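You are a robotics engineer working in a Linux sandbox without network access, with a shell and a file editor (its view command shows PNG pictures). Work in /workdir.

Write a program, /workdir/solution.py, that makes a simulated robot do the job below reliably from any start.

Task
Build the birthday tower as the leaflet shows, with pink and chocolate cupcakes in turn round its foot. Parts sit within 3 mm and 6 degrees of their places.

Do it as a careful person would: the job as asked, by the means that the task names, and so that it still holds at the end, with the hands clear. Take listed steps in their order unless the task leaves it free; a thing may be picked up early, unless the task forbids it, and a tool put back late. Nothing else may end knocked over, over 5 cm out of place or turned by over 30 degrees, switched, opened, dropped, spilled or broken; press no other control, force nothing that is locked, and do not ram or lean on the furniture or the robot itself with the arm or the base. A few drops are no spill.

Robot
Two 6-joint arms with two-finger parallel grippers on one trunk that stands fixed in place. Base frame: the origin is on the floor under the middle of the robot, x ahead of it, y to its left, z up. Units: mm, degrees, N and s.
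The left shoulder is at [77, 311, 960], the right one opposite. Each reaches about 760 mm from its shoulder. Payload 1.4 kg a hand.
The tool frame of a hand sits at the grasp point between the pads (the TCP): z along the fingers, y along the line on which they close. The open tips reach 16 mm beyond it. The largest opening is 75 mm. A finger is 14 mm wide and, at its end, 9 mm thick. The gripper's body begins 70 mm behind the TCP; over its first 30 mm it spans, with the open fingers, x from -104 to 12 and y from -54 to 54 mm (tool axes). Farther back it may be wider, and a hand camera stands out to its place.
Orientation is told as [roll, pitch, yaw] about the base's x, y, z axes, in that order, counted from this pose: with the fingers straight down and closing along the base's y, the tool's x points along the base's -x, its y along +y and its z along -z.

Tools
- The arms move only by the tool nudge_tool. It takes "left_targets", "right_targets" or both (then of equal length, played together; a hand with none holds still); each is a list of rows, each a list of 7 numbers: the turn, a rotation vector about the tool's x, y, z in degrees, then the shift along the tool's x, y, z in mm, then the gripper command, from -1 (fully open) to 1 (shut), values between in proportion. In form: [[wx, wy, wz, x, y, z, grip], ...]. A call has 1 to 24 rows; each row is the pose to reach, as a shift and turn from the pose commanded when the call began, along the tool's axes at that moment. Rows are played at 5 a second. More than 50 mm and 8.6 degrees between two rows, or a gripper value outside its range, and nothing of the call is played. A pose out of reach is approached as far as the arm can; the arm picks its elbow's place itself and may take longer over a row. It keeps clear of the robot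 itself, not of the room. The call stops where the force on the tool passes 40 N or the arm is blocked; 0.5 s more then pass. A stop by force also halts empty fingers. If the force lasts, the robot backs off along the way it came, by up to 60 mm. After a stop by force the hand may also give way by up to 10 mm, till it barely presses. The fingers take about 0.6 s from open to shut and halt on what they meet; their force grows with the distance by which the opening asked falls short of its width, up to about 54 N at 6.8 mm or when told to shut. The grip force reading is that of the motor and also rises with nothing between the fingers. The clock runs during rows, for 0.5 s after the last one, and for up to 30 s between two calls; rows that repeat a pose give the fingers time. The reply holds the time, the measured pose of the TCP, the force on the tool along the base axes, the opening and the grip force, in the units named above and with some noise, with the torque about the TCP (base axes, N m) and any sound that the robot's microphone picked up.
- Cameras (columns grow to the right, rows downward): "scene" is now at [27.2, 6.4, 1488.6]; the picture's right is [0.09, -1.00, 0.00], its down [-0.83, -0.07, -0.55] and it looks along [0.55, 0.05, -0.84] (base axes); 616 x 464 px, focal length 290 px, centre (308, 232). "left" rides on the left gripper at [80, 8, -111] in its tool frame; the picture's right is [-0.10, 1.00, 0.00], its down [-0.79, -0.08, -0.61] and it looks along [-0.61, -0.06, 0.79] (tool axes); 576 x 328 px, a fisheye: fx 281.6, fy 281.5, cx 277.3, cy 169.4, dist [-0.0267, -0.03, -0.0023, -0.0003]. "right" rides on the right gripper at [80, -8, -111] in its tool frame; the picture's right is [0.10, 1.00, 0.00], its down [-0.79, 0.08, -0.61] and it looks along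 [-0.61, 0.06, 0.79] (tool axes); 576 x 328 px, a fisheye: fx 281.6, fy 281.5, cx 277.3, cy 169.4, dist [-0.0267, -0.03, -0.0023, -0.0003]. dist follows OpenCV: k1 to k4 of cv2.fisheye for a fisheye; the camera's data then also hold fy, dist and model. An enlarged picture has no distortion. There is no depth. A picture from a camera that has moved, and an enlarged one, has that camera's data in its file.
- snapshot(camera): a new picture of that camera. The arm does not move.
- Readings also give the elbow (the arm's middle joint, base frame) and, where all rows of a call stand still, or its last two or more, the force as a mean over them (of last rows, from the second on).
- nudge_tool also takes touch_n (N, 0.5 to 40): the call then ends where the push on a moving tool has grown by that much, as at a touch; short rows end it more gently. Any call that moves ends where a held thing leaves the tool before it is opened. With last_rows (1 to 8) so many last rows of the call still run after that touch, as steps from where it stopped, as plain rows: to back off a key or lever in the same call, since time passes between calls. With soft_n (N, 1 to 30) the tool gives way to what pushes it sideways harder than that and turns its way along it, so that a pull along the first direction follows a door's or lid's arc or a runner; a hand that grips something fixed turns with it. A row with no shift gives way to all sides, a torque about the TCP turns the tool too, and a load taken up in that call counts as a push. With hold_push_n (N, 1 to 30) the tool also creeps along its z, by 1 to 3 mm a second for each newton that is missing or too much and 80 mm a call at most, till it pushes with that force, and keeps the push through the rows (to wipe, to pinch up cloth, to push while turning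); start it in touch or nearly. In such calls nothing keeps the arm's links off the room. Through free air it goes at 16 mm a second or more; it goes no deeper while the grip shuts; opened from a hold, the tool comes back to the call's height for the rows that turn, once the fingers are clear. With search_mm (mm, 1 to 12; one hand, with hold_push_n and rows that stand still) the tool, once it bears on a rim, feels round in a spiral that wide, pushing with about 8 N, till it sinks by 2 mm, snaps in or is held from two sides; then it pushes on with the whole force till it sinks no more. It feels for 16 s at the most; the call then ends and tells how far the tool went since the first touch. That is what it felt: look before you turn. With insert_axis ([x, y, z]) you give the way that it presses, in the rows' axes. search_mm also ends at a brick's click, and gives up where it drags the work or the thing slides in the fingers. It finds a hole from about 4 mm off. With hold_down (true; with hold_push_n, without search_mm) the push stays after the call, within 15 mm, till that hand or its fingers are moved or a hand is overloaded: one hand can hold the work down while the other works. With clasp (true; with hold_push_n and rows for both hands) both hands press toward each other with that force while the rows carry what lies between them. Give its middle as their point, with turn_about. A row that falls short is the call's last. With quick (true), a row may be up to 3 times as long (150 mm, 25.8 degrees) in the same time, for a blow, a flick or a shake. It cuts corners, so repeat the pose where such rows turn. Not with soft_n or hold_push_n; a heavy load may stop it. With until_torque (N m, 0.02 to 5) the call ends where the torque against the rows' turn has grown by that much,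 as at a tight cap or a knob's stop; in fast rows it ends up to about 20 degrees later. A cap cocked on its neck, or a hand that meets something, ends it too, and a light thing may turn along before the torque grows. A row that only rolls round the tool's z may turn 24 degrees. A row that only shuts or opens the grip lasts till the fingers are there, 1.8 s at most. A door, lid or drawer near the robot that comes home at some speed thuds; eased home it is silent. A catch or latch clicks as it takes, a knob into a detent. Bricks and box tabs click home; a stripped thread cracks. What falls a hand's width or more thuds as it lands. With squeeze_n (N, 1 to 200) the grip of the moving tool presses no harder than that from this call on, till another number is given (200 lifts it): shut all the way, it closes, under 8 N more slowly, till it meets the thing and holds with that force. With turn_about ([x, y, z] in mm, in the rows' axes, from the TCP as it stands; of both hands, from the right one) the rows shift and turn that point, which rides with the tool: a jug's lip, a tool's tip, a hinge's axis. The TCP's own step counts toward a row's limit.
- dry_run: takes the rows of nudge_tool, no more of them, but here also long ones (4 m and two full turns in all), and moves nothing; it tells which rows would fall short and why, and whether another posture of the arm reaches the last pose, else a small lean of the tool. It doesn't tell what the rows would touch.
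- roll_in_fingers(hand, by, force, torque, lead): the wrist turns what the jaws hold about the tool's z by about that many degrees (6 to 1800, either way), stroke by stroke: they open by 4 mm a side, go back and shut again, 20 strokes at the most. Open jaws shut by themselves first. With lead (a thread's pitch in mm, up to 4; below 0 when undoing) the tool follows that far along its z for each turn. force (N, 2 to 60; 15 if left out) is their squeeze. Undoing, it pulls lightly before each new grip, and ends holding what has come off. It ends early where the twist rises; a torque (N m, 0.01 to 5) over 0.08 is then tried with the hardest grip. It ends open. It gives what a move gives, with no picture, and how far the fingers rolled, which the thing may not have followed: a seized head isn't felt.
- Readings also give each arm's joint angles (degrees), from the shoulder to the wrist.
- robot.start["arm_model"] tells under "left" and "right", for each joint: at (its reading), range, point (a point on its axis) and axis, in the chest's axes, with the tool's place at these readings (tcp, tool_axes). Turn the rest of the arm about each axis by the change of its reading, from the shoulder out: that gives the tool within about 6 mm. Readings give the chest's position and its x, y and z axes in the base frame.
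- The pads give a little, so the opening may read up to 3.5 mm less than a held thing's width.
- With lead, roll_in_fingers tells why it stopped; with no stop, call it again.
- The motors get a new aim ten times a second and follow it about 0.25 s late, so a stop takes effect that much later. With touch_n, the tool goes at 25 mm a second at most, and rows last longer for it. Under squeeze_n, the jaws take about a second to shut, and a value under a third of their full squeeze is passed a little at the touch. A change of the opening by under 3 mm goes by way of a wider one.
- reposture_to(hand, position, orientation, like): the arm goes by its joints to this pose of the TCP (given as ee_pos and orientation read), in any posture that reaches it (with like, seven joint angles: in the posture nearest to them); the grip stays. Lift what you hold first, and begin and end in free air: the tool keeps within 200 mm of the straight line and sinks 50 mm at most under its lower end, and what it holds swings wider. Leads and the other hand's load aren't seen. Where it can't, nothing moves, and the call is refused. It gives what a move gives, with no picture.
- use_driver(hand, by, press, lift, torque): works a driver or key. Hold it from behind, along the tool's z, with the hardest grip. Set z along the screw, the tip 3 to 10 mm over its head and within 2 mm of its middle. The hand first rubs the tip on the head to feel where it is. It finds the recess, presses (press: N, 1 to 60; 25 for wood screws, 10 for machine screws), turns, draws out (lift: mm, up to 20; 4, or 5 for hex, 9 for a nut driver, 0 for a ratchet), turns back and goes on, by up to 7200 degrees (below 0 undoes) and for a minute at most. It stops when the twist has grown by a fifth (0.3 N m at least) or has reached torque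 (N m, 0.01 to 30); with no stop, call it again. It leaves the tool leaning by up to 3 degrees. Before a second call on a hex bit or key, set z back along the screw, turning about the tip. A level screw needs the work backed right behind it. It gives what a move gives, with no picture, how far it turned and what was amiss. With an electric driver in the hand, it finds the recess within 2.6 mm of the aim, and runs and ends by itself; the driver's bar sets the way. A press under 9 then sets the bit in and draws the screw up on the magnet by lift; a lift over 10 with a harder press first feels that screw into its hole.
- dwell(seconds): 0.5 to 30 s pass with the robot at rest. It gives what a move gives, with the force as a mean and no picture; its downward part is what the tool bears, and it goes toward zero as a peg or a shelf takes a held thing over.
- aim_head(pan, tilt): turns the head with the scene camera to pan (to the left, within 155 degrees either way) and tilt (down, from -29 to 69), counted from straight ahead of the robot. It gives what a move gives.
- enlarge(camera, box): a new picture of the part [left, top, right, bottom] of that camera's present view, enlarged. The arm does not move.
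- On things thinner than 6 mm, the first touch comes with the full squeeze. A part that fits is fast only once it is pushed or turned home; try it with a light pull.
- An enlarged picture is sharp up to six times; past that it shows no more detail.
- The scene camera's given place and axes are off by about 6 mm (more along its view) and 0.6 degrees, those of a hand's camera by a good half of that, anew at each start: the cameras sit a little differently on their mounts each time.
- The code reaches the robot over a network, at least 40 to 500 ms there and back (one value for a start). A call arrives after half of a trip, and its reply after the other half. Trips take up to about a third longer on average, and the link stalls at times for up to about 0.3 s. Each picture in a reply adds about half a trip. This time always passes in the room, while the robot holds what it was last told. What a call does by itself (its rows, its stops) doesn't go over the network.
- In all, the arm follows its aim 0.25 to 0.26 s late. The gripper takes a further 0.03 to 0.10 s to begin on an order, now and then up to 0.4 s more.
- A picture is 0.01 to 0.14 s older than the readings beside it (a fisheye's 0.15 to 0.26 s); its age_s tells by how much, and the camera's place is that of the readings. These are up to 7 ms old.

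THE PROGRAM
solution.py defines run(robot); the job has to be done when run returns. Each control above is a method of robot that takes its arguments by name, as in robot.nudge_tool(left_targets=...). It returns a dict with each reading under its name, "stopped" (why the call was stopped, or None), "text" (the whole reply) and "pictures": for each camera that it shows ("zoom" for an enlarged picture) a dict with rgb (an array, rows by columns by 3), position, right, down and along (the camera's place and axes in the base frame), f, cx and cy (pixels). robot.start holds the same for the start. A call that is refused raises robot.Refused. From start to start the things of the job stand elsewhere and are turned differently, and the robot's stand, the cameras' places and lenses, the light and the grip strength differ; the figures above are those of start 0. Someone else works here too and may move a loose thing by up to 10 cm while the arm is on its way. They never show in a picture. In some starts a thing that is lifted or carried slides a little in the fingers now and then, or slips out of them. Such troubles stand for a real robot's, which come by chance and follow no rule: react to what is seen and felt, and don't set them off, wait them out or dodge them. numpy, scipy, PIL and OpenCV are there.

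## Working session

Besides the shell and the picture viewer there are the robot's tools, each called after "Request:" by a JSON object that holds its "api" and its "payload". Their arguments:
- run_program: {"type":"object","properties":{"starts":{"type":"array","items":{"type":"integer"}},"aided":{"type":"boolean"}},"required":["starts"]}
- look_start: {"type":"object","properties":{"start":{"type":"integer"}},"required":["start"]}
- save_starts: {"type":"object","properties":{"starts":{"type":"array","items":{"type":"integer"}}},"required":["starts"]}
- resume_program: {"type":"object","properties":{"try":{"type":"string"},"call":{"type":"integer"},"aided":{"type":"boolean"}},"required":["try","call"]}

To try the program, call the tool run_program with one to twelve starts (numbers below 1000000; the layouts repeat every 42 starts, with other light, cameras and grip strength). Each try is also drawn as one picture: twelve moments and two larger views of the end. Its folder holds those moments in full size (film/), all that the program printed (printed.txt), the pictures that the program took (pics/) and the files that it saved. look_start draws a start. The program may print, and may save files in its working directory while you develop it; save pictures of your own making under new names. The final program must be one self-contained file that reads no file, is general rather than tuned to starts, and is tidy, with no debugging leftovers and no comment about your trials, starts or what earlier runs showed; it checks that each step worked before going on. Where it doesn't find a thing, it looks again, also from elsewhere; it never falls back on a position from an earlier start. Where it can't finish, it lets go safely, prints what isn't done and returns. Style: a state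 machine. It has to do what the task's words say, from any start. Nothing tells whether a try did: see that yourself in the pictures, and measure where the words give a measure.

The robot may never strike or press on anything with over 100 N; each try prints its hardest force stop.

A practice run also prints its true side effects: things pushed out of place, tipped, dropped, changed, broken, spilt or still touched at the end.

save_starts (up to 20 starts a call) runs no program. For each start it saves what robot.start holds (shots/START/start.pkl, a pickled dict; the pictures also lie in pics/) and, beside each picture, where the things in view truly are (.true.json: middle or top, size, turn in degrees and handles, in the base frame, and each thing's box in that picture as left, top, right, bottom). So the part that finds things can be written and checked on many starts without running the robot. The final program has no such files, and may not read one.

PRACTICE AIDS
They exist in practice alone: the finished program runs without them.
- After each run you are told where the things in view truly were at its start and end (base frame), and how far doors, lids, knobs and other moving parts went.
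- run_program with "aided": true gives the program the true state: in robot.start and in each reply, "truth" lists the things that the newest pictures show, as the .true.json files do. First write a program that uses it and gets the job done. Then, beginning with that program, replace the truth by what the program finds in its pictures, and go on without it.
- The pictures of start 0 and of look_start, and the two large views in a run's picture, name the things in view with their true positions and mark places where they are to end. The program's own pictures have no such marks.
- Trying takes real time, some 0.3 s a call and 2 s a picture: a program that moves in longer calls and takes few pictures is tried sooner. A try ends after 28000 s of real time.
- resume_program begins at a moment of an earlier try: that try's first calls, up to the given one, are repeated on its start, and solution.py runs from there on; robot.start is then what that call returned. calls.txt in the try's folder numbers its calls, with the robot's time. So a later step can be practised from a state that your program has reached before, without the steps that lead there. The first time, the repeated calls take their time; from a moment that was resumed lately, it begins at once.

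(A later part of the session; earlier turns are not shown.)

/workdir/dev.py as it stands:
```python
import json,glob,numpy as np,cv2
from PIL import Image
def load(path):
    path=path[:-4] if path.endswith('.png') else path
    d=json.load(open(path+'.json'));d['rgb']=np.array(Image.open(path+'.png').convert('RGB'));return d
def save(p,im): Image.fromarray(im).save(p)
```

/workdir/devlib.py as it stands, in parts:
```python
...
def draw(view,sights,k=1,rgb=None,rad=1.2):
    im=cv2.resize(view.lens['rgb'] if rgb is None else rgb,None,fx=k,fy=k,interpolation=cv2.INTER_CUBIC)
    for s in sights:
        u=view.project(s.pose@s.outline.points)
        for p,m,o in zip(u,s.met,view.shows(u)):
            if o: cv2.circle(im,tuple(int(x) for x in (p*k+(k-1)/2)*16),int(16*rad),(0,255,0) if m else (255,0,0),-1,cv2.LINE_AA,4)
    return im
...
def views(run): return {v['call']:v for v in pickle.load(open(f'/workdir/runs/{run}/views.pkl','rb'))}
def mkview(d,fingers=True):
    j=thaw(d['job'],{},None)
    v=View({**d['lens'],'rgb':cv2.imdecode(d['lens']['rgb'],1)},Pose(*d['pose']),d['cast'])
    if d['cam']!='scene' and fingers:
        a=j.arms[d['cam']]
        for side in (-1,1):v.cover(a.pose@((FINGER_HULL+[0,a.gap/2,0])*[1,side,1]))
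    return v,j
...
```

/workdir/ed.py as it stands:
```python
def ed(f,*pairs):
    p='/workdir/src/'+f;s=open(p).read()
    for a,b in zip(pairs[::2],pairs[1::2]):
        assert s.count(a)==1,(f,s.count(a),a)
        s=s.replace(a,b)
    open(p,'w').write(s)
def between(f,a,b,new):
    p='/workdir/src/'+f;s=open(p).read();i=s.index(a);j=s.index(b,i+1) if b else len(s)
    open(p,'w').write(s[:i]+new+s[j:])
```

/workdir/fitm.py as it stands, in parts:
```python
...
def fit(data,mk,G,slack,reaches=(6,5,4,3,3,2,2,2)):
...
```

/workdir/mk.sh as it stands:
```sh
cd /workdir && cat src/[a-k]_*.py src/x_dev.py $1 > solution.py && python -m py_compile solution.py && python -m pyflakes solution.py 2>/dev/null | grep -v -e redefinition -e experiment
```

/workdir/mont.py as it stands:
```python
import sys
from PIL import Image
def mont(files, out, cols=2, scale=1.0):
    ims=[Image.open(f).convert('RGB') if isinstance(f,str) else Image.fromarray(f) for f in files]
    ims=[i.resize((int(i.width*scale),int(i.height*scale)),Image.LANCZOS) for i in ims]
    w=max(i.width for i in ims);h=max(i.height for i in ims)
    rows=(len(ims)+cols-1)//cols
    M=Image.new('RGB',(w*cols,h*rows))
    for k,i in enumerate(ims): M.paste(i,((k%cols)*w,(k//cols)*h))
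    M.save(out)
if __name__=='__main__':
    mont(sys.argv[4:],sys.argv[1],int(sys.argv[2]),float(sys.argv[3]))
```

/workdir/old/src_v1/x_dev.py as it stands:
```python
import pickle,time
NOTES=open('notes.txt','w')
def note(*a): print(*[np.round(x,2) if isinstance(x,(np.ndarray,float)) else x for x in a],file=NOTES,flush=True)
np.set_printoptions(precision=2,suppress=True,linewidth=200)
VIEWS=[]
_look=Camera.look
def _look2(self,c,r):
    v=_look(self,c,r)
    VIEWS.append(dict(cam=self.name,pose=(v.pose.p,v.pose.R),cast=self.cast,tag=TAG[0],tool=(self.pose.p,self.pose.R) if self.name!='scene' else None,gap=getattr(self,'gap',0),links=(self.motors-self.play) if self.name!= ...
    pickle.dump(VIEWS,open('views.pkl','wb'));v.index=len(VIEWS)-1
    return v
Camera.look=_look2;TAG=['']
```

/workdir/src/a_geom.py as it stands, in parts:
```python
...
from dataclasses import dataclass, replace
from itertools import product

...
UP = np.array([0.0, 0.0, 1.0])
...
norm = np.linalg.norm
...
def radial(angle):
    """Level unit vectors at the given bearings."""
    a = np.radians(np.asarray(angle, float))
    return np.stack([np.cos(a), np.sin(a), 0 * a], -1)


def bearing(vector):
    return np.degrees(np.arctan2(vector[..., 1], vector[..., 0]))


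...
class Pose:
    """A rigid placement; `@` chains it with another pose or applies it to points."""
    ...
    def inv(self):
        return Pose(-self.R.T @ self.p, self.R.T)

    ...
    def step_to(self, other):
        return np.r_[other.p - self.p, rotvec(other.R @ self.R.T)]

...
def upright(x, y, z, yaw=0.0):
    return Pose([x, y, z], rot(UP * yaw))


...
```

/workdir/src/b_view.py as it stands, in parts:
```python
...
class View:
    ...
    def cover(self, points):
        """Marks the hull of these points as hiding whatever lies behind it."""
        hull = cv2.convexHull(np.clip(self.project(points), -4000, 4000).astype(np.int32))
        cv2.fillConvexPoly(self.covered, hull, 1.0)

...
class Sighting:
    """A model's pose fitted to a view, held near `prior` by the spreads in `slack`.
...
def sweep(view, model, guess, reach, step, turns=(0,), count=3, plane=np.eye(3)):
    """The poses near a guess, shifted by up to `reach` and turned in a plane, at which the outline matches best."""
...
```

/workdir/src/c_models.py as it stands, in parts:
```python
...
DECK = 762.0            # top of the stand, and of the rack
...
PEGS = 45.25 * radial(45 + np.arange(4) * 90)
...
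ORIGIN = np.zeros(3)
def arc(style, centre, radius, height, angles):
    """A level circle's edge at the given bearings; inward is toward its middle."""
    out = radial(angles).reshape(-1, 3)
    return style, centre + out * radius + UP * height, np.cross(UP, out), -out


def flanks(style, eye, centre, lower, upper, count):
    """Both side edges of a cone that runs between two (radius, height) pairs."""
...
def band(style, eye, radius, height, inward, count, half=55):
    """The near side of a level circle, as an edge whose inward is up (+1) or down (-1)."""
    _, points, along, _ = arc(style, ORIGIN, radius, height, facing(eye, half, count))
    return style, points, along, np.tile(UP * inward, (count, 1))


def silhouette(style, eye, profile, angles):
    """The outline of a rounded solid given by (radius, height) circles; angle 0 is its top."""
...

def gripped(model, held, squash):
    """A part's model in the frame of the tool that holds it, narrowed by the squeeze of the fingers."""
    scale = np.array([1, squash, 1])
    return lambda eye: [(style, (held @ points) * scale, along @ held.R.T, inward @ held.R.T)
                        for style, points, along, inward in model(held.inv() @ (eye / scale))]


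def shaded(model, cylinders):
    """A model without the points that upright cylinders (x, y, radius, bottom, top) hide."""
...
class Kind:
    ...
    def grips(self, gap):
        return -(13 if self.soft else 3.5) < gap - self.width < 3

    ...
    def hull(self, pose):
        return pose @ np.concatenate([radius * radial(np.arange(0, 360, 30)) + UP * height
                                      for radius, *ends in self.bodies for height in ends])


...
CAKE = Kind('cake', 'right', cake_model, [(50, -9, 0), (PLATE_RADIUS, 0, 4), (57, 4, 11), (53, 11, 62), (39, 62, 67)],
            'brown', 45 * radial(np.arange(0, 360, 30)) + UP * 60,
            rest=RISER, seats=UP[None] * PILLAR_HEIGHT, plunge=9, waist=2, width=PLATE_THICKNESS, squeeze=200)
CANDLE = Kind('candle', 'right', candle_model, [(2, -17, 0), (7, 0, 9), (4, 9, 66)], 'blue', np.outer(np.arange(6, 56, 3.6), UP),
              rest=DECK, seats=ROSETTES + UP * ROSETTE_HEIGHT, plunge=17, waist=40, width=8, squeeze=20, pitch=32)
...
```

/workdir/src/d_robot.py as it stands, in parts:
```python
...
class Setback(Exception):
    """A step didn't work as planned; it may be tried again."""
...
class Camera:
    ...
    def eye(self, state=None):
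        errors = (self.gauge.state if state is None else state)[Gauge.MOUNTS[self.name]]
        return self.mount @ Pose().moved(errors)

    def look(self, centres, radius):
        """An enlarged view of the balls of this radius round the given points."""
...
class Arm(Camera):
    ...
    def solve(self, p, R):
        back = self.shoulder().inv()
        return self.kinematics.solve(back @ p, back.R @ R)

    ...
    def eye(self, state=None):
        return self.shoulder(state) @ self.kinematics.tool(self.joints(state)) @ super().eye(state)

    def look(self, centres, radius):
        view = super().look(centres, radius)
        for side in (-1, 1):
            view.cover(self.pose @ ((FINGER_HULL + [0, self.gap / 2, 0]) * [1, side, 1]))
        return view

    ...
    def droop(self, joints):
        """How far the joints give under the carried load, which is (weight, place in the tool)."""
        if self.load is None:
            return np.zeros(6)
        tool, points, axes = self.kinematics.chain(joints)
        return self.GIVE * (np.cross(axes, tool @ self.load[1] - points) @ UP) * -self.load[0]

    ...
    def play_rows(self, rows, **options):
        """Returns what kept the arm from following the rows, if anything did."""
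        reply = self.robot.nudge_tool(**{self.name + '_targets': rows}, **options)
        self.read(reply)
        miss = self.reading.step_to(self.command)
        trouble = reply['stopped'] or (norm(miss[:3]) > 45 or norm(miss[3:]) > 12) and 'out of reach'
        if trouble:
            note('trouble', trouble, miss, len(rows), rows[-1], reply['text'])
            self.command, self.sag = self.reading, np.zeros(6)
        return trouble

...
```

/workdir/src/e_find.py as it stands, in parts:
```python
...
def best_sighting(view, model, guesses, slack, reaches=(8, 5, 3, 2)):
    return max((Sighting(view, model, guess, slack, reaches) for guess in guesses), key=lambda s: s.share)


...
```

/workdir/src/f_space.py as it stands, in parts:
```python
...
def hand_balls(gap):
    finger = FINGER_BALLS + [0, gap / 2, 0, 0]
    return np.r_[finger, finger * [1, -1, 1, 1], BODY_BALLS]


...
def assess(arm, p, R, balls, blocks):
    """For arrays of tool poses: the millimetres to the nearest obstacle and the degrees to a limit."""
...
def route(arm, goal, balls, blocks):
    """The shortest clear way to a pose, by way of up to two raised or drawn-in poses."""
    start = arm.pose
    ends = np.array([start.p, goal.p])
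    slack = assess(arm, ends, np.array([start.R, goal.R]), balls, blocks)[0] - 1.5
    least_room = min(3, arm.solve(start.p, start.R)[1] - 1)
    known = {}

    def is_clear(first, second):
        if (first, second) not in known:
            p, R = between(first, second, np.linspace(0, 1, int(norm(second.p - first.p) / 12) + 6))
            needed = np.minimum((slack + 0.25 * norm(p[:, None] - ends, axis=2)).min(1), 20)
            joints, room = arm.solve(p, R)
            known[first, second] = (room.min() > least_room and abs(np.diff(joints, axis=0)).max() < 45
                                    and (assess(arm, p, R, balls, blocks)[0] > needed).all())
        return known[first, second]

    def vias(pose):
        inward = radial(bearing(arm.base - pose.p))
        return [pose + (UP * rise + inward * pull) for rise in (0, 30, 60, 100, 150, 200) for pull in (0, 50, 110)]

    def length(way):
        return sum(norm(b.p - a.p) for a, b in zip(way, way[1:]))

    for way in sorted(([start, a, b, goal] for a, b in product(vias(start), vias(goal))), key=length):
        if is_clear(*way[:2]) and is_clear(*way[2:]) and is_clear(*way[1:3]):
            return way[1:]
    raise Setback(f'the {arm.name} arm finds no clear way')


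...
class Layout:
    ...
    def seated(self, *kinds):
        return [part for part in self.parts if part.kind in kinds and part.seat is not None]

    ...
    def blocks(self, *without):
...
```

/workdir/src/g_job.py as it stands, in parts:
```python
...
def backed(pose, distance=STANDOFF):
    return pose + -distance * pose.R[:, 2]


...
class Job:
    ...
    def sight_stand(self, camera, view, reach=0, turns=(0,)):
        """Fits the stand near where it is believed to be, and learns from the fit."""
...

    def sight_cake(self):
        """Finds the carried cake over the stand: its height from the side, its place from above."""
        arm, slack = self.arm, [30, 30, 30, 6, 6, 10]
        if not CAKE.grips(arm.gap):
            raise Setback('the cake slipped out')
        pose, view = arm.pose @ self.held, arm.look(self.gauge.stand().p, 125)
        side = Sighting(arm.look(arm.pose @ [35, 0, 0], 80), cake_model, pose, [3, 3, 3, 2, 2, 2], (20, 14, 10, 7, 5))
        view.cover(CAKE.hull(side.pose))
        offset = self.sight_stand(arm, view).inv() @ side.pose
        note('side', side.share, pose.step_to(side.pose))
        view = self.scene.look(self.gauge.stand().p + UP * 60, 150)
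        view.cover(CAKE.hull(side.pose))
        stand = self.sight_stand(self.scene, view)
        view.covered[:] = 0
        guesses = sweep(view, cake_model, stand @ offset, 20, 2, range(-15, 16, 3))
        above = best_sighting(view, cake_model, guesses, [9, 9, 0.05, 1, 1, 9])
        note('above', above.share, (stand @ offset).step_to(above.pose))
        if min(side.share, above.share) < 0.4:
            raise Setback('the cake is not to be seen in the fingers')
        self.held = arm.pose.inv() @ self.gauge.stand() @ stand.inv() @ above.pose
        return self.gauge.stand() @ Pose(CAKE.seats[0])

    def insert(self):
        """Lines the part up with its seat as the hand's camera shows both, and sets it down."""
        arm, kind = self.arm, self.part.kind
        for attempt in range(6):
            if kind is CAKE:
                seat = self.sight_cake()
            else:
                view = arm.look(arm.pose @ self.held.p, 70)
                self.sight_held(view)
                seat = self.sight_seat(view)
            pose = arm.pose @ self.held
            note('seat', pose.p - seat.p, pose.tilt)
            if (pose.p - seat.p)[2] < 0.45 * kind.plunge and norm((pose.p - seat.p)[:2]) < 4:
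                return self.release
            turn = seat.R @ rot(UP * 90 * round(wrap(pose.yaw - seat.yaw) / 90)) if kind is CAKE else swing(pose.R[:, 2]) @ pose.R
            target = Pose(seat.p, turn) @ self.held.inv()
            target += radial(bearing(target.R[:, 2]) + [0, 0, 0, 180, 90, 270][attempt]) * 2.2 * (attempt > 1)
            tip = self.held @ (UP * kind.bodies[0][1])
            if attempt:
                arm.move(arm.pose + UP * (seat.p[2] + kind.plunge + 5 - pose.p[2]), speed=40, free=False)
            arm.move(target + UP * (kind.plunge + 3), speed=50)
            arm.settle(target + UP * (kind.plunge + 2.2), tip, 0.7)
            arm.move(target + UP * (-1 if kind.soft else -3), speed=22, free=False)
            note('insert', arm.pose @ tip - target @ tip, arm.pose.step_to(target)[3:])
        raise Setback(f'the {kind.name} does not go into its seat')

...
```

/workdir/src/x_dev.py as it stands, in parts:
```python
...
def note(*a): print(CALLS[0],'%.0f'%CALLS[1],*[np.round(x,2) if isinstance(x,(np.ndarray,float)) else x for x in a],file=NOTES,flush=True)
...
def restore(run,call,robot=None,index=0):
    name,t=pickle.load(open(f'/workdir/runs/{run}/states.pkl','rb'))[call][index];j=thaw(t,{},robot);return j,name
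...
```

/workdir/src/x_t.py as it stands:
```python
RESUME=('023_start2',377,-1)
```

View /workdir/tmp/a.png

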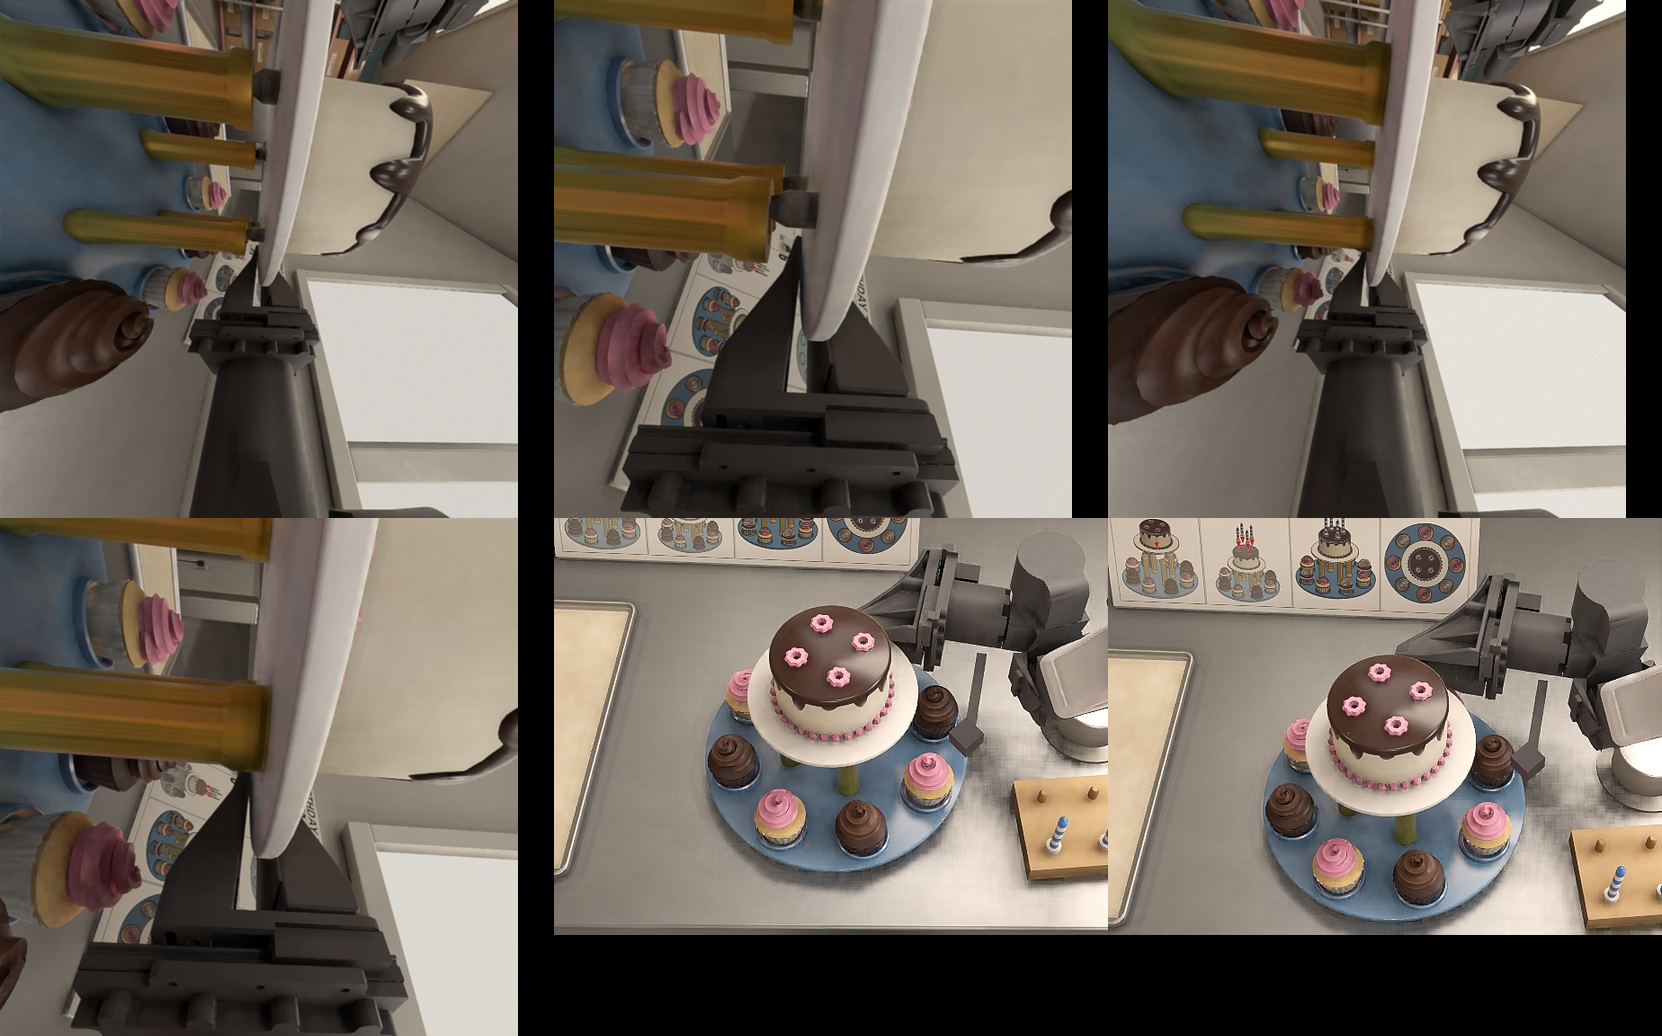

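```bash
cd /workdir; export OMP_NUM_THREADS=1; cat > t1.py <<'E'
from devlib import *
j,n=restore('026_start2',405,None,-1);arm=j.arms['right'];B=j.layout.blocks();hb=hand_balls(21)
goal=backed(j.part.pose@j.hold);st=arm.pose
print(arm.solve(st.p,st.R),arm.solve(goal.p,goal.R),st.p,goal.p)
for pose in (st,goal):
  for rise in (0,30,60,100,150,200):
    print(rise,[np.round(assess(arm,p.p[None],p.R[None],hb,B)).ravel() for pull in (0,50,110) for p in [pose+UP*rise+radial(bearing(arm.base-pose.p))*pull]])
for a,b in ((100,100),(150,200)):
  p,R=between(st+UP*a,goal+UP*b,np.linspace(0,1,9));print(np.c_[arm.solve(p,R)[0],np.array(assess(arm,p,R,hb,B)).T].round())
E
python t1.py
```

```text
(array([ 16.96,  70.04,  82.89, -62.85,  29.02,  90.67]), np.float64(25.150919516178732)) (array([ 17.4 , -10.56, 151.62,   4.62,  88.22,  -1.85]), np.float64(23.38093452243004)) [543.16  16.7  862.97] [ 324.55 -218.31  844.6 ]
0 [array([10., 25.]), array([-0., 15.]), array([5., 4.])]
30 [array([15., 27.]), array([-0., 18.]), array([10.,  8.])]
60 [array([30., 27.]), array([-0., 22.]), array([10., 12.])]
100 [array([36., 27.]), array([27., 25.]), array([30., 20.])]
150 [array([36., 27.]), array([71., 25.]), array([77., 23.])]
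200 [array([47., 27.]), array([84., 25.]), array([125.,  22.])]
0 [array([19., 23.]), array([61., 15.]), array([88.,  7.])]
30 [array([38., 28.]), array([71., 20.]), array([118.,  14.])]
60 [array([65., 33.]), array([89., 26.]), array([134.,  20.])]
100 [array([103.,  41.]), array([120.,  34.]), array([157.,  30.])]
150 [array([152.,  43.]), array([164.,  38.]), array([194.,  28.])]
200 [array([202.,  33.]), array([211.,  28.]), array([235.,  19.])]
[[ 17.  54.  87. -51.  29.  91.  36.  27.]
 [ 15.  42.  97. -29.  29.  67.  29.  27.]
 [ 13.  32. 102.  -7.  33.  47.  30.  31.]
 [ 12.  23. 106.   8.  40.  31.  50.  38.]
 [ 12.  14. 111.  17.  48.  21.  73.  46.]
 [ 12.   6. 116.  24.  57.  13. 103.  55.]
 [ 13.  -3. 122.  28.  67.   7. 105.  53.]
 [ 15. -12. 128.  31.  77.   2. 100.  47.]
 [ 17. -21. 134.  33.  88.  -2. 103.  41.]]
[[ 17.  48.  86. -44.  29.  91.  36.  27.]
 [ 15.  36.  92. -18.  29.  67.  63.  27.]
 [ 13.  26.  94.   5.  33.  47.  85.  31.]
 [ 12.  18.  96.  22.  40.  31.  97.  38.]
 [ 12.  11.  97.  34.  48.  21. 120.  46.]
 [ 12.   3. 100.  42.  57.  13. 148.  46.]
 [ 13.  -4. 103.  48.  67.   7. 176.  40.]
 [ 14. -12. 106.  52.  77.   2. 194.  36.]
 [ 17. -20. 110.  55.  88.  -2. 202.  33.]]
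```

```bash
cd /workdir; export OMP_NUM_THREADS=1; cat > t2.py <<'E'
from ed import *
ed('d_robot.py','''        """How far the joints give under the carried load, which is (weight, place in the tool)."""''','''        """How far the joints must be led to bear the carried load, which is (weight, place in the tool)."""''',
"@ UP) * -self.load[0]","@ UP) * self.load[0]")
between('f_space.py','    known = {}\n','    def vias','''
    @cache
    def is_clear(first, second, margin):
        p, R = between(first, second, np.linspace(0, 1, int(norm(second.p - first.p) / 12) + 6))
        needed = np.minimum((slack + (margin - 8) / 48 * norm(p[:, None] - ends, axis=2)).min(1), margin)
        joints, room = arm.solve(p, R)
        return (room.min() > least_room and abs(np.diff(joints, axis=0)).max() < 45
                and (assess(arm, p, R, balls, blocks)[0] > needed).all())

''')
ed('f_space.py','''    for way in sorted(([start, a, b, goal] for a, b in product(vias(start), vias(goal))), key=length):
        if is_clear(*way[:2]) and is_clear(*way[2:]) and is_clear(*way[1:3]):
''','''    ways = sorted(([start, a, b, goal] for a, b in product(vias(start), vias(goal))), key=length)
    for margin, way in product((20, 10), ways):
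        if all(is_clear(way[leg], way[leg + 1], margin) for leg in (0, 2, 1)):
''')
ed('a_geom.py','from itertools','from functools import cache\nfrom itertools')
between('g_job.py','    def sight_cake(self):','    def insert(self)','''    def sight_cake(self):
        """Finds the carried cake and the stand under it with the head's camera."""
        arm, tool = self.arm, self.arm.pose
        if not CAKE.grips(arm.gap):
            raise Setback('the cake slipped out')
        view, model = self.scene.look(self.gauge.stand().p + UP * 60, 150), gripped(cake_model, self.held)
        guesses = sweep(view, model, tool, 16, 2, range(-21, 22, 3))
        sighting = best_sighting(view, model, guesses, [9, 9, 0.05, 2, 2, 9])
        note('above', sighting.share, tool.step_to(sighting.pose))
        if sighting.share < 0.45:
            raise Setback('the cake is not to be seen in the fingers')
        self.held = tool.inv() @ sighting.pose @ self.held
        view.cover(CAKE.hull(tool @ self.held))
        stand = self.sight_stand(self.scene, view)
        ray = stand.p - view.pose.p
        arm.look(self.gauge.stand().p, 125);arm.look(arm.pose @ [35, 0, 0], 80)
        return upright(*stand.p + ray * (DECK - stand.p[2]) / ray[2], stand.yaw) @ Pose(CAKE.seats[0])

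''')
ed('c_models.py','def gripped(model, held, squash):','def gripped(model, held, squash=1):')
E
python t2.py; sh mk.sh src/x_t.py
```

```text
(no output)
```

Request:
{"api": "resume_program", "payload": {"try": "023_start2", "call": 377}}

```text
start 2: the program ran to its end; ended at 651 s after 9 calls; force stops 0; side effects: tw cake is still touched; picture: runs/027_start2/film.png
truly, at the start (base frame, mm): blue tower stand middle [477.0, 53.0, 759.0], turned -81.0 degrees; pink cupcake middle [386.0, 426.0, 769.0], turned -89.0 degrees; chocolate cupcake middle [359.0, 305.0, 769.0], turned -14.0 degrees; pink cupcake middle [453.0, 322.0, 769.0], turned 91.0 degrees; chocolate cupcake middle [457.0, 400.0, 769.0], turned 138.0 degrees; pink cupcake middle [532.0, 397.0, 769.0], turned -175.0 degrees; chocolate cupcake middle [526.0, 294.0, 769.0], turned -136.0 degrees; pink cupcake middle [608.0, 393.0, 769.0], turned -81.0 degrees; chocolate cupcake middle [605.0, 315.0, 769.0], turned -34.0 degrees; gold pillar middle [404.0, -154.0, 809.0], turned -85.0 degrees; striped candle middle [354.0, -158.0, 786.0], turned -85.0 degrees; gold pillar middle [408.0, -202.0, 809.0], turned -85.0 degrees; striped candle middle [358.0, -206.0, 786.0], turned -85.0 degrees; gold pillar middle [412.0, -250.0, 809.0], turned -85.0 degrees; striped candle middle [362.0, -254.0, 786.0], turned -85.0 degrees; gold pillar middle [416.0, -298.0, 809.0], turned -85.0 degrees
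truly, at the end (base frame, mm): blue tower stand middle [458.0, 40.0, 759.0], turned -119.0 degrees; pink cupcake middle [504.0, 126.0, 787.0], turned -106.0 degrees; chocolate cupcake middle [486.0, -55.0, 787.0], turned 103.0 degrees; pink cupcake middle [373.0, 87.0, 787.0], turned -64.0 degrees; chocolate cupcake middle [552.0, 68.0, 787.0], turned -25.0 degrees; pink cupcake middle [545.0, -7.0, 787.0], turned -48.0 degrees; chocolate cupcake middle [430.0, 136.0, 787.0], turned 168.0 degrees; pink cupcake middle [412.0, -47.0, 787.0], turned 21.0 degrees; chocolate cupcake middle [363.0, 15.0, 787.0], turned -31.0 degrees; gold pillar middle [414.0, 27.0, 809.0], turned -112.0 degrees; striped candle middle [353.0, -158.0, 786.0], turned -85.0 degrees; gold pillar middle [445.0, 83.0, 809.0], turned -144.0 degrees; striped candle middle [357.0, -206.0, 786.0], turned -85.0 degrees; gold pillar middle [471.0, -4.0, 809.0], turned -154.0 degrees; striped candle middle [361.0, -254.0, 786.0], turned -85.0 degrees; gold pillar middle [501.0, 53.0, 809.0], turned -151.0 degrees
Setback: the right arm was held up: out of reach.
```

```bash
cd /workdir; cat runs/027_start2/notes.txt | head -120 | cut -c1-150
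```

```text
377 0 STATE fetch_cake
380 639 part 0.72 [-3.5   0.64  2.87 -0.17 -0.13 -0.  ]
384 647   settle 3 [ 1.76 -0.67  2.49] [ 0.16  0.57 -0.22] [-0.05  0.24  0.39]
385 648 closing 4.9 [ 6.77 -2.01 13.56  0.35 -3.35 -1.04]
386 651 trouble out of reach [14.53  3.77 45.12  2.54 -8.3   0.51] 11 [-5.513695794726275, 1.4364700786428708, 2.3541066936056505, -1.0985864072836478
left_ee_pos: [239.7, 539.6, 1019.4]
left_orientation: [0.3, -14.6, 45.2]
left_force: [1.4, 0.3, -0.3]
left_wrist_torque: [0.0, 0.02, 0.02]
left_finger_gap: 58.3
left_grasp_force: 0.1
left_joint angles: [-52.9, 2.7, 0.0, 92.0, 70.8, 88.3, -7.5]
left_elbow: [79.1, 327.4, 1221.6]
right_ee_pos: [549.6, -278.8, 845.8]
right_orientation: [66.5, -3.4, -98.2]
right_force: [2.6, 0.8, -6.6]
right_wrist_torque: [-0.25, 0.03, -0.03]
right_finger_gap: 4.9
right_grasp_force: 60.1
right_joint angles: [0.6, 34.5, 0.0, 136.9, -57.5, 99.5, 90.4]
right_elbow: [229.4, -298.7, 1179.2]
right joints allow a turn about the tool's z of: [20.0, -210.0]
chest position: [0.3, 0.0, 959.9]
chest axes: [[1.0, 0.0, -0.0001], [0.0, 1.0, 0.0], [0.0001, 0.0, 1.0]]
head pan, tilt: [-0.1, 54.9]
386 651 SETBACK the right arm was held up: out of reach
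386 651 real 14.68 cpu 1.04
```

```bash
cd /workdir; export OMP_NUM_THREADS=1; cat > t2.py <<'E'
from ed import *
ed('d_robot.py',"        miss = self.reading.step_to(self.command)\n","        miss = self.kinematics.tool(self.motors + self.droop(self.motors)).step_to(self.command)\n",
"len(rows), rows[-1], reply['text'])","len(rows), self.motors)")
E
python t2.py; sh mk.sh src/x_t.py
```

```text
(no output)
```

Request:
{"api": "resume_program", "payload": {"try": "023_start2", "call": 377}}

```text
start 2: the program ran to its end; ended at 809 s after 108 calls; force stops 0; side effects: none; picture: runs/028_start2/film.png
truly, at the start (base frame, mm): blue tower stand middle [477.0, 53.0, 759.0], turned -81.0 degrees; pink cupcake middle [386.0, 426.0, 769.0], turned -89.0 degrees; chocolate cupcake middle [359.0, 305.0, 769.0], turned -14.0 degrees; pink cupcake middle [453.0, 322.0, 769.0], turned 91.0 degrees; chocolate cupcake middle [457.0, 400.0, 769.0], turned 138.0 degrees; pink cupcake middle [532.0, 397.0, 769.0], turned -175.0 degrees; chocolate cupcake middle [526.0, 294.0, 769.0], turned -136.0 degrees; pink cupcake middle [608.0, 393.0, 769.0], turned -81.0 degrees; chocolate cupcake middle [605.0, 315.0, 769.0], turned -34.0 degrees; gold pillar middle [404.0, -154.0, 809.0], turned -85.0 degrees; striped candle middle [354.0, -158.0, 786.0], turned -85.0 degrees; gold pillar middle [408.0, -202.0, 809.0], turned -85.0 degrees; striped candle middle [358.0, -206.0, 786.0], turned -85.0 degrees; gold pillar middle [412.0, -250.0, 809.0], turned -85.0 degrees; striped candle middle [362.0, -254.0, 786.0], turned -85.0 degrees; gold pillar middle [416.0, -298.0, 809.0], turned -85.0 degrees
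truly, at the end (base frame, mm): blue tower stand middle [458.0, 40.0, 759.0], turned -119.0 degrees; pink cupcake middle [504.0, 126.0, 787.0], turned -106.0 degrees; chocolate cupcake middle [486.0, -55.0, 787.0], turned 103.0 degrees; pink cupcake middle [373.0, 87.0, 787.0], turned -64.0 degrees; pink cupcake middle [545.0, -7.0, 787.0], turned -48.0 degrees; chocolate cupcake middle [430.0, 136.0, 787.0], turned 168.0 degrees; pink cupcake middle [412.0, -47.0, 787.0], turned 21.0 degrees; chocolate cupcake middle [363.0, 15.0, 787.0], turned -31.0 degrees; gold pillar middle [414.0, 27.0, 809.0], turned -112.0 degrees; striped candle middle [450.0, 68.0, 948.0], turned -73.0 degrees; striped candle middle [485.0, 47.0, 948.0], turned -65.0 degrees; striped candle middle [465.0, 13.0, 948.0], turned -55.0 degrees; striped candle middle [430.0, 32.0, 948.0], turned -41.0 degrees; birthday cake middle [458.0, 40.0, 885.0], turned -29.0 degrees; bottle caddy middle [400.0, -775.0, 761.0], turned -90.0 degrees; pistachio bottle middle [565.0, -557.0, 798.0], turned -88.0 degrees
```

```bash
cd /workdir; cat runs/028_start2/notes.txt | head -120 | cut -c1-150
```

```text
377 0 STATE fetch_cake
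380 640 part 0.72 [-3.34  0.18  3.03 -0.16 -0.16 -0.  ]
381 643   settle 0 [-0.15  0.26 -0.22] [-0.15  0.26 -0.22] [-0.11  0.22  0.03]
382 645 closing 5.2 [ 9.97 -3.29 12.71 -0.01 -3.16 -0.49]
383 648 lifted 5.2 [-4.41  1.04 51.01 -0.41  1.47  0.35] [ 0.02 -0.26 -0.19 -0.23  0.08  0.13]
383 648 STATE carry
384 654 STATE insert
385 654 above 0.72 [ 0.42 -3.32 -0.   -0.24 -0.93 -3.21]
385 654 stand scene 0.92 [-1.47 -1.27  0.82 -0.06  0.19 -0.3 ]
387 654 seat [ 1.91  1.92 21.53] 1.25
389 659   settle 1 [-0.92  0.09 -1.44] [0.17 0.47 0.28] [ 0.29 -0.21 -0.17]
390 660 insert [2.37 0.44 1.66] [-0.33  0.68  0.24]
391 660 above 0.79 [-0.11  1.05 -0.    0.19  0.11  0.37]
391 660 stand scene 0.91 [-0.42 -0.12  0.83 -0.18  0.04 -0.13]
393 660 seat [1.81 1.07 1.83] 0.77
393 660 STATE release
397 667 placed 0.77 [ 2.24  0.25 -1.84  0.04  0.13  0.34]
397 667 STATE choose
397 667 plan candle [ 352.59 -208.14  762.  ] 2 8.0 35.0
397 667 STATE fetch
401 676 part 0.86 [ 1.33  1.61 -1.59 -0.02 -0.01  4.04]
402 679   settle 0 [-0.82 -0.8  -0.13] [-0.82 -0.8  -0.13] [-0.22 -0.14 -0.45]
403 681 gap 6.6 [-1.93 -1.26  0.75 -0.23 -0.14 -0.53]
404 682 STATE carry
405 687 STATE insert
406 687 held 0.72 [ 0.28  0.19 -0.12 -0.05  0.84  0.05] 6.6
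406 687 slid 0.75 [-2.97  0.36  5.04 -0.1   7.26  0.09]
406 687 in hand [-0.19  0.12 -0.14 -0.5   0.67 -0.  ]
406 687 cake 0.77 [ 2.23  3.08 -0.18  0.37 -0.09  0.31]
406 687 seat [-1.78 -2.97 29.53] 0.76
409 692   settle 2 [-1.32  1.3   2.76] [ 0.09  0.1  -0.44] [-0.29 -0.11  0.52]
410 694 insert [ 2.03  1.3  -0.3 ] [-0.41  0.58 -0.19]
411 694 held 0.82 [ 0.05  0.01 -0.16  0.06  0.52 -0.04] 6.6
411 694 in hand [-0.01  0.01  0.06 -0.4   0.34  0.  ]
411 694 cake 0.71 [ 1.94  1.75  0.44  0.21 -0.09  0.42]
411 694 seat [ 1.92  1.99 -0.84] 0.24
411 694 STATE release
415 698 placed 0.89 [ 2.56  2.9   0.51  0.93 -0.55  0.04]
415 698 STATE choose
415 698 plan candle [ 349.   -160.22  762.  ] 3 8.0 35.0
415 698 STATE fetch
418 704 part 0.87 [ 0.1   2.72 -2.64  0.06  0.01  0.33]
422 710   settle 3 [-1.64 -0.08 -1.07] [-0.21  0.05 -0.44] [-0.05 -0.21 -0.12]
423 712 gap 6.6 [-0.29 -0.81 -0.67 -0.33 -0.21 -0.14]
424 714 STATE carry
425 718 STATE insert
426 718 held 0.8 [-0.92  0.3  -0.73 -0.21  0.08  0.14] 6.6
426 718 in hand [-0.12  0.26  1.21  0.14  0.23  0.01]
426 718 cake 0.77 [ 1.58  1.37 -0.23 -0.06  0.11  0.41]
426 718 seat [-3.46 -0.75 30.78] 0.32
431 725   settle 4 [ 0.39  0.9  -0.63] [0.2  0.39 0.86] [ 0.15 -0.4   0.21]
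432 727 insert [ 2.53  2.75 -0.03] [-0.16  0.61 -0.08]
433 727 held 0.82 [-0.13  0.06 -0.39  0.01  0.58 -0.01] 6.6
433 727 in hand [-0.02  0.08  0.34 -0.39  0.43 -0.  ]
433 727 cake 0.72 [1.4  1.39 0.72 0.03 0.01 0.27]
433 727 seat [ 2.26  2.57 -0.68] 0.29
433 727 STATE release
437 732 placed 0.87 [ 3.86  3.64  0.76  0.42 -0.96 -0.  ]
437 732 STATE choose
437 732 plan candle [ 356.21 -255.97  762.  ] 1 8.0 30.0
437 732 STATE fetch
440 738 part 0.81 [ 0.42  1.44 -2.34  0.03 -0.02  5.58]
443 743   settle 2 [-1.75 -0.47 -1.53] [ 0.38 -0.11 -0.24] [ 0.22 -0.48 -0.13]
444 745 gap 6.7 [ 1.44  0.09  0.2   0.32 -0.71 -0.33]
445 746 STATE carry
446 751 STATE insert
447 751 held 0.71 [-0.68  0.03 -0.36 -0.02 -0.4   0.01] 6.7
447 751 slid 0.71 [-4.58  0.16  4.16 -0.08  6.88  0.04]
447 751 in hand [ 0.1   0.1   0.77  0.28 -0.29  0.  ]
447 751 cake 0.71 [ 1.45  2.26 -0.14  0.02  0.09  0.75]
447 751 seat [-2.29 -1.26 32.07] 0.67
455 762   settle 7 [0.34 1.58 2.19] [ 0.13  0.17 -0.67] [ 0.05 -0.05 -0.07]
456 764 insert [ 0.83  0.73 12.34] [-1.12  1.31  0.08]
457 764 held 0.83 [ 0.18 -0.09 -0.2   0.19  0.89 -0.1 ] 6.7
457 764 in hand [ 0.03 -0.07 -0.02 -0.75  0.53 -0.01]
457 764 cake 0.69 [ 0.75  1.   -1.02 -0.05  0.05  0.41]
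457 764 seat [ 0.99  1.02 13.11] 0.86
461 770   settle 2 [4.09 2.13 2.61] [-0.35 -0.23  0.93] [ 0.15  0.22 -0.61]
462 772 insert [ 2.62  1.99 -0.29] [-0.51  0.79 -0.08]
463 772 held 0.83 [-0.29  0.06 -0.29 -0.05  0.15  0.02] 6.7
463 772 in hand [ 0.02  0.1   0.4  -0.06  0.15  0.01]
463 772 cake 0.68 [ 1.35  0.78 -0.03 -0.    0.04  0.12]
463 772 seat [ 1.87  2.21 -0.88] 0.79
463 772 STATE release
467 777 placed 0.84 [ 2.91  2.15 -0.02  0.62 -1.01  0.03]
467 777 STATE choose
467 777 plan candle [ 359.8  -303.66  762.  ] 0 8.0 30.0
467 777 STATE fetch
470 782 part 0.8 [-0.06  0.71 -2.28 -0.08 -0.03  8.09]
471 785   settle 0 [-0.45 -0.85  0.2 ] [-0.45 -0.85  0.2 ] [ 0.01 -0.19  0.02]
472 786 gap 6.6 [-3.5  -0.87  0.21  0.01  0.41  0.03]
473 788 STATE carry
474 793 STATE insert
475 793 held 0.79 [-0.33  0.06 -0.29  0.12  0.13 -0.07] 6.5
475 793 in hand [ 0.03  0.1   0.44 -0.19  0.01 -0.01]
475 793 cake 0.74 [ 1.41  2.01 -0.14  0.06  0.04  0.58]
475 793 seat [-2.26 -1.28 28.63] 0.36
476 795   settle 0 [ 0.02  0.31 -0.15] [ 0.02  0.31 -0.15] [ 0.25 -0.2   0.13]
477 797 insert [ 2.28  2.43 -1.08] [-0.44  0.29  0.02]
478 797 held 0.9 [-0.01  0.01 -0.29  0.    0.71 -0.  ] 6.5
478 797 in hand [ 0.02  0.04  0.18 -0.47  0.54  0.  ]
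478 797 cake 0.7 [ 1.09  1.36  0.14  0.12 -0.02  0.55]
478 797 seat [ 2.22  2.7  -1.12] 0.25
478 797 STATE release
482 801 placed 0.84 [ 2.17  1.72  0.33  0.49 -0.84  0.  ]
482 801 STATE choose
482 801 STATE finish
485 809 real 198.69 cpu 14.93
```

```bash
cd /workdir; export OMP_NUM_THREADS=1; python - <<'E'
from devlib import *
V=views('028_start2');ims=[]
for c in (401,406,411,415,457,482):
    v,j=mkview(V[c]);L=j.layout;S=[]
    if c!=401:
        cake=L.seated(CAKE)[0];S.append(Sighting(v,cake_model,L.pose(cake),[3,3,2,.4,.4,3],(12,8,5,3,2)))
    if j.held:S.append(Sighting(v,candle_model,j.arm.pose@j.held,[1,1,1,1,1,1]))
    ims.append(draw(v,S))
mont(ims,'tmp/a.png',3,1)
E
```

```text
(no output)
```

View /workdir/tmp/a.png

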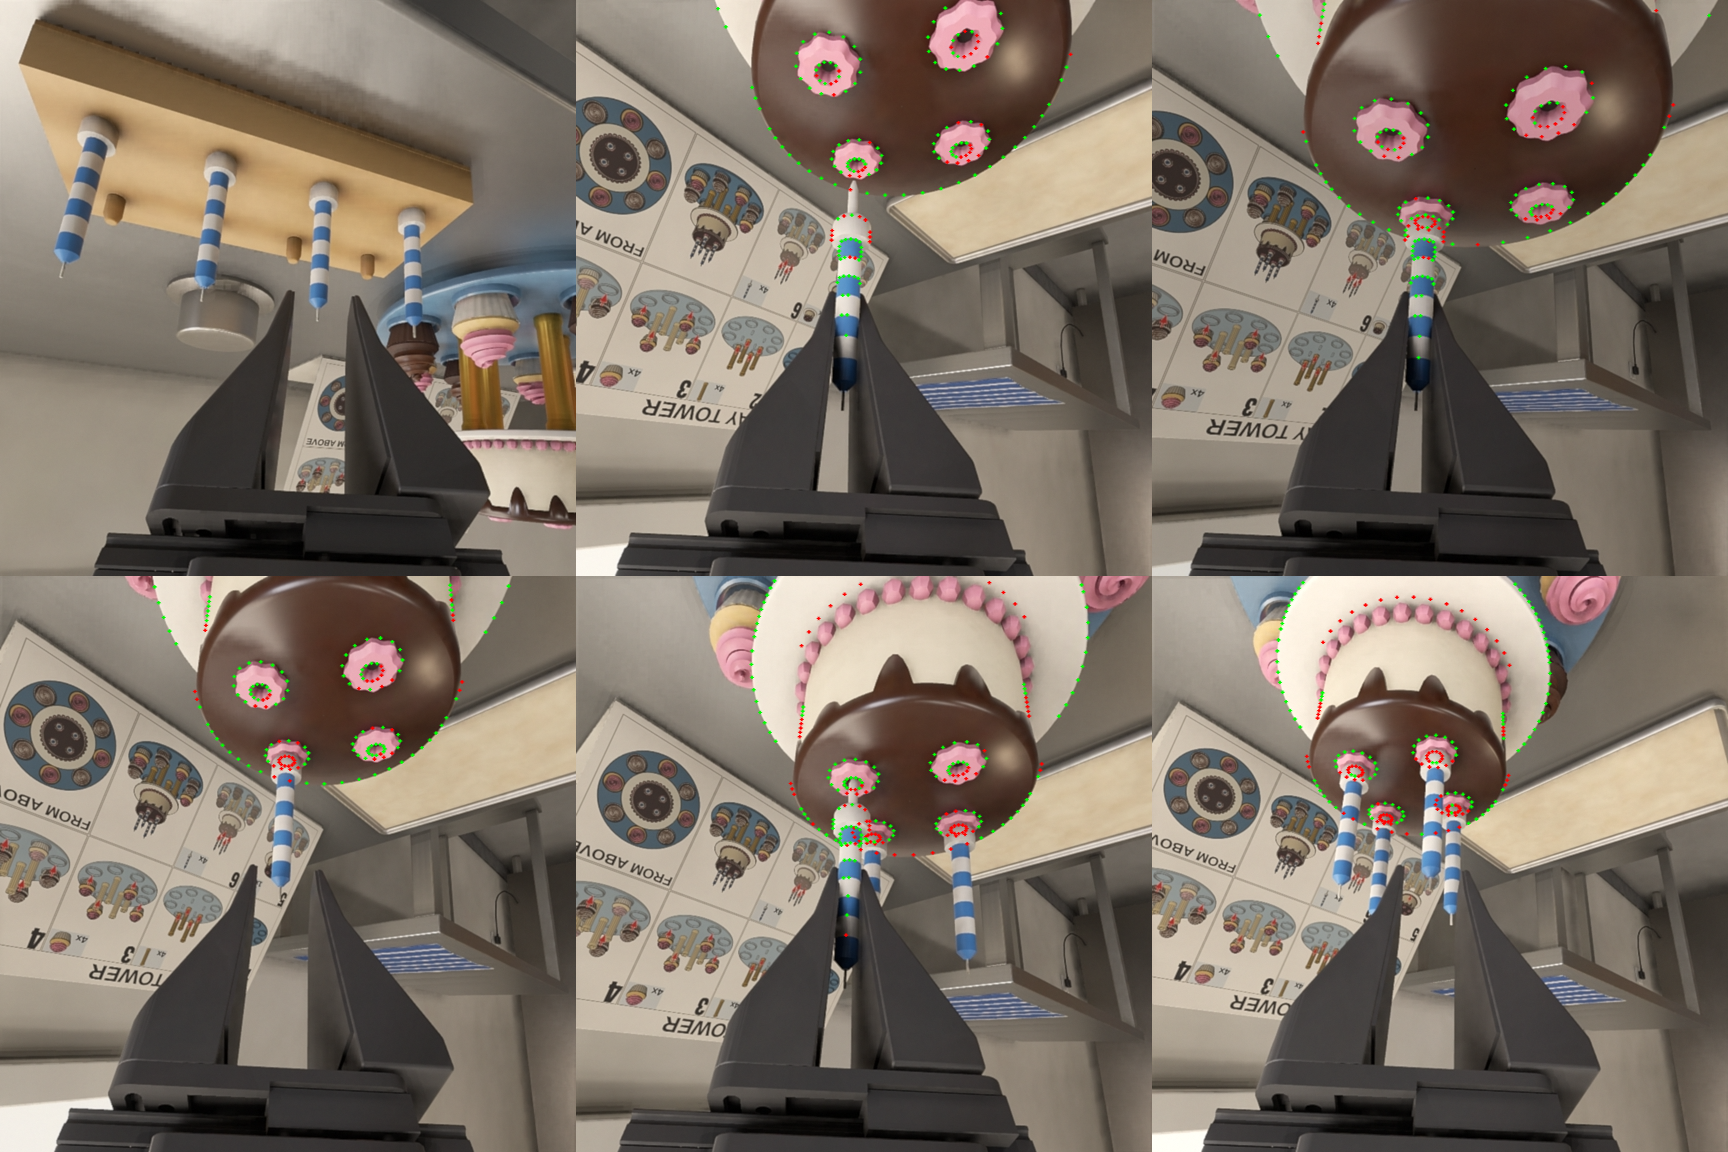

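```bash
cd /workdir; export OMP_NUM_THREADS=1; python - <<'E'
import json,glob
seen=set()
for f in glob.glob('shots/*/**/*.true.json',recursive=True)+glob.glob('runs/0*/pics/*.true.json')[:300]:
    d=json.load(open(f))
    for t in (d if isinstance(d,list) else d.get('things',[])):
        if t['name'] not in seen:seen.add(t['name']);print(t)
E
cat > t1.py <<'E'
from devlib import *
from fitm import fit
V=views('028_start2')
def cake(G):
    def m(eye):
        rim, half = ('light', 0, 'any', 0.2), np.degrees(np.arccos(74 / norm(eye[:2]).clip(80)))
        e0=np.round(eye,3)
        far = bearing(eye) + np.linspace(half, 360 - half, 50)
        edges = [band(rim, eye, G['Rb'], 0, 1, 50, half), flanks(('yellow', 1, 'any', 0.3), eye, ORIGIN, (G['r'], 20), (G['r'], 40), 8)]
        keep=np.abs(radial(far)@eye)<1e9
        pts=75*radial(far)+UP*4;vis=np.array([len(shaded(lambda _:[(0,p[None],p[None],p[None])],[0,0,56,5,62])(eye)[0][1]) for p in pts])>0
        if eye[2] < 0:
            edges += [flanks(('light', -1, 'any', 0.3), eye, peg, (G['peg'], -1), (G['peg'], -6), 4) for peg in PEGS]+[arc(rim, ORIGIN, G['Rb'], 0, far)]
        else:
            edges += [arc(rim, ORIGIN, G['Rt'], G['T'], far[vis]),band(('rosy', 1, 'pink', 0.8), eye, G['rb'], G['zb'], 1, 16, 0.9 * half)]
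        if eye[2] < 90:
            return edges + [band(rim, eye, G['Rt'], G['T'], -1, 50, half),flanks(('light', -1, 'dark', 0.4), eye, ORIGIN, (G['d1'], 53), (G['d1'], 58), 4)]
        edges += [silhouette(('light', -1, 'dark', 0.4), eye, [(G['d1'], G['z1']), (G['d2'], G['z2'])], np.arange(-85, 86, 6.0))]
        for rosette in G['ro']*radial(45+90*np.arange(4)):
            edges += [arc(('rosy', 1, 'pink', 0.6), rosette, G['rr'], G['zr'], np.arange(0, 360, 24)),
                  arc(('light', -1, 'any', 0.3), rosette, G['rh'], G['zh'], np.arange(0, 360, 30))]
        return edges
    return m
D=[]
for c in (391,397,406,411,415,426,433,437,447,457,463,467,475,478,482,392,393):
    v,j=mkview(V[c]);L=j.layout
    if c in(391,392,393):P=j.gauge.stand()@upright(0,0,95,180)
    else:P=L.pose(L.seated(CAKE)[0])
    if j.held and c>400:v.cover(CANDLE.hull(j.arm.pose@j.held))
    for p in L.seated(CANDLE):v.cover(CANDLE.hull(L.pose(p)))
    D.append((v,P,lambda m:m))
fit(D,cake,dict(Rb=75.3,Rt=75.3,T=4,r=50,peg=4.3,rb=55,zb=6,d1=52,z1=55,d2=50,z2=60.5,ro=28.4,rr=10.1,zr=63.5,rh=3.6,zh=66.5),[1,1,.7,.2,.2,.5],(8,8,6,5,4,3,3,2,2))
E
python t1.py
```

```text
{'name': 'blue tower stand', 'centre': [496.0, -82.0, 759.0], 'size': [256.0, 256.0, 38.0], 'yaw': 86.0, 'tilt': 0, 'foot_top_z': [740.0, 778.0], 'box': [281, 228, 371, 305]}
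{'name': 'pink cupcake', 'centre': [378.0, 236.0, 769.0], 'size': [46.0, 46.0, 51.0], 'yaw': 150.0, 'tilt': 0, 'foot_top_z': [744.0, 795.0], 'box': [198, 299, 217, 318]}
{'name': 'chocolate cupcake', 'centre': [410.0, 138.0, 769.0], 'size': [46.0, 46.0, 51.0], 'yaw': 52.0, 'tilt': 0, 'foot_top_z': [744.0, 795.0], 'box': [238, 286, 255, 304]}
{'name': 'gold pillar', 'centre': [406.0, -294.0, 809.0], 'size': [20.0, 20.0, 95.0], 'yaw': -94.0, 'tilt': 0, 'foot_top_z': [762.0, 857.0], 'box': [404, 264, 422, 289]}
{'name': 'striped candle', 'centre': [356.0, -291.0, 786.0], 'size': [14.0, 14.0, 83.0], 'yaw': -94.0, 'tilt': 0, 'foot_top_z': [745.0, 828.0], 'box': [409, 291, 419, 305]}
[{'name': 'pink cupcake', 'centre': [386.0, 426.0, 769.0], 'size': [46.0, 46.0, 51.0], 'yaw': -89.0, 'tilt': 0, 'foot_top_z': [744.0, 795.0]}, {'name': 'chocolate cupcake', 'centre': [359.0, 305.0, 769.0], 'size': [46.0, 46.0, 51.0], 'yaw': -14.0, 'tilt': 0, 'foot_top_z': [744.0, 795.0]}]
{'Rb': 74.71, 'Rt': 74.91, 'T': 4.45, 'r': 49.61, 'peg': 6.71, 'rb': 53.86, 'zb': 7.45, 'd1': 50.14, 'z1': 59.62, 'd2': 48.02, 'z2': 62.83, 'ro': 28.14, 'rr': 10.5, 'zr': 64.5, 'rh': 3.86, 'zh': 67.15} [0.92 0.94 0.86 0.8  0.86 0.91 0.79 0.88 0.85 0.83 0.8  0.86 0.86 0.84 0.87 0.59 0.58]
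[1.38 0.91 0.65] [0.58 0.15 0.09] [1.1  1.64 0.68] [1.15 0.8  0.7 ] [0.97 0.89 0.73] [0.92 1.05 0.07] [0.66 0.9  1.01] [1.38 1.22 1.22] [0.89 1.46 0.36] [ 0.21  0.23 -0.58] [ 0.78 -0.01  0.24] [1.11 0.36 0.2 ] [0.63 1.37 0.24] [0.34 0.74 0.44] [0.78 0.55 0.22] [-0.69  0.06  1.19] [-0.77  0.36  1.12]
```

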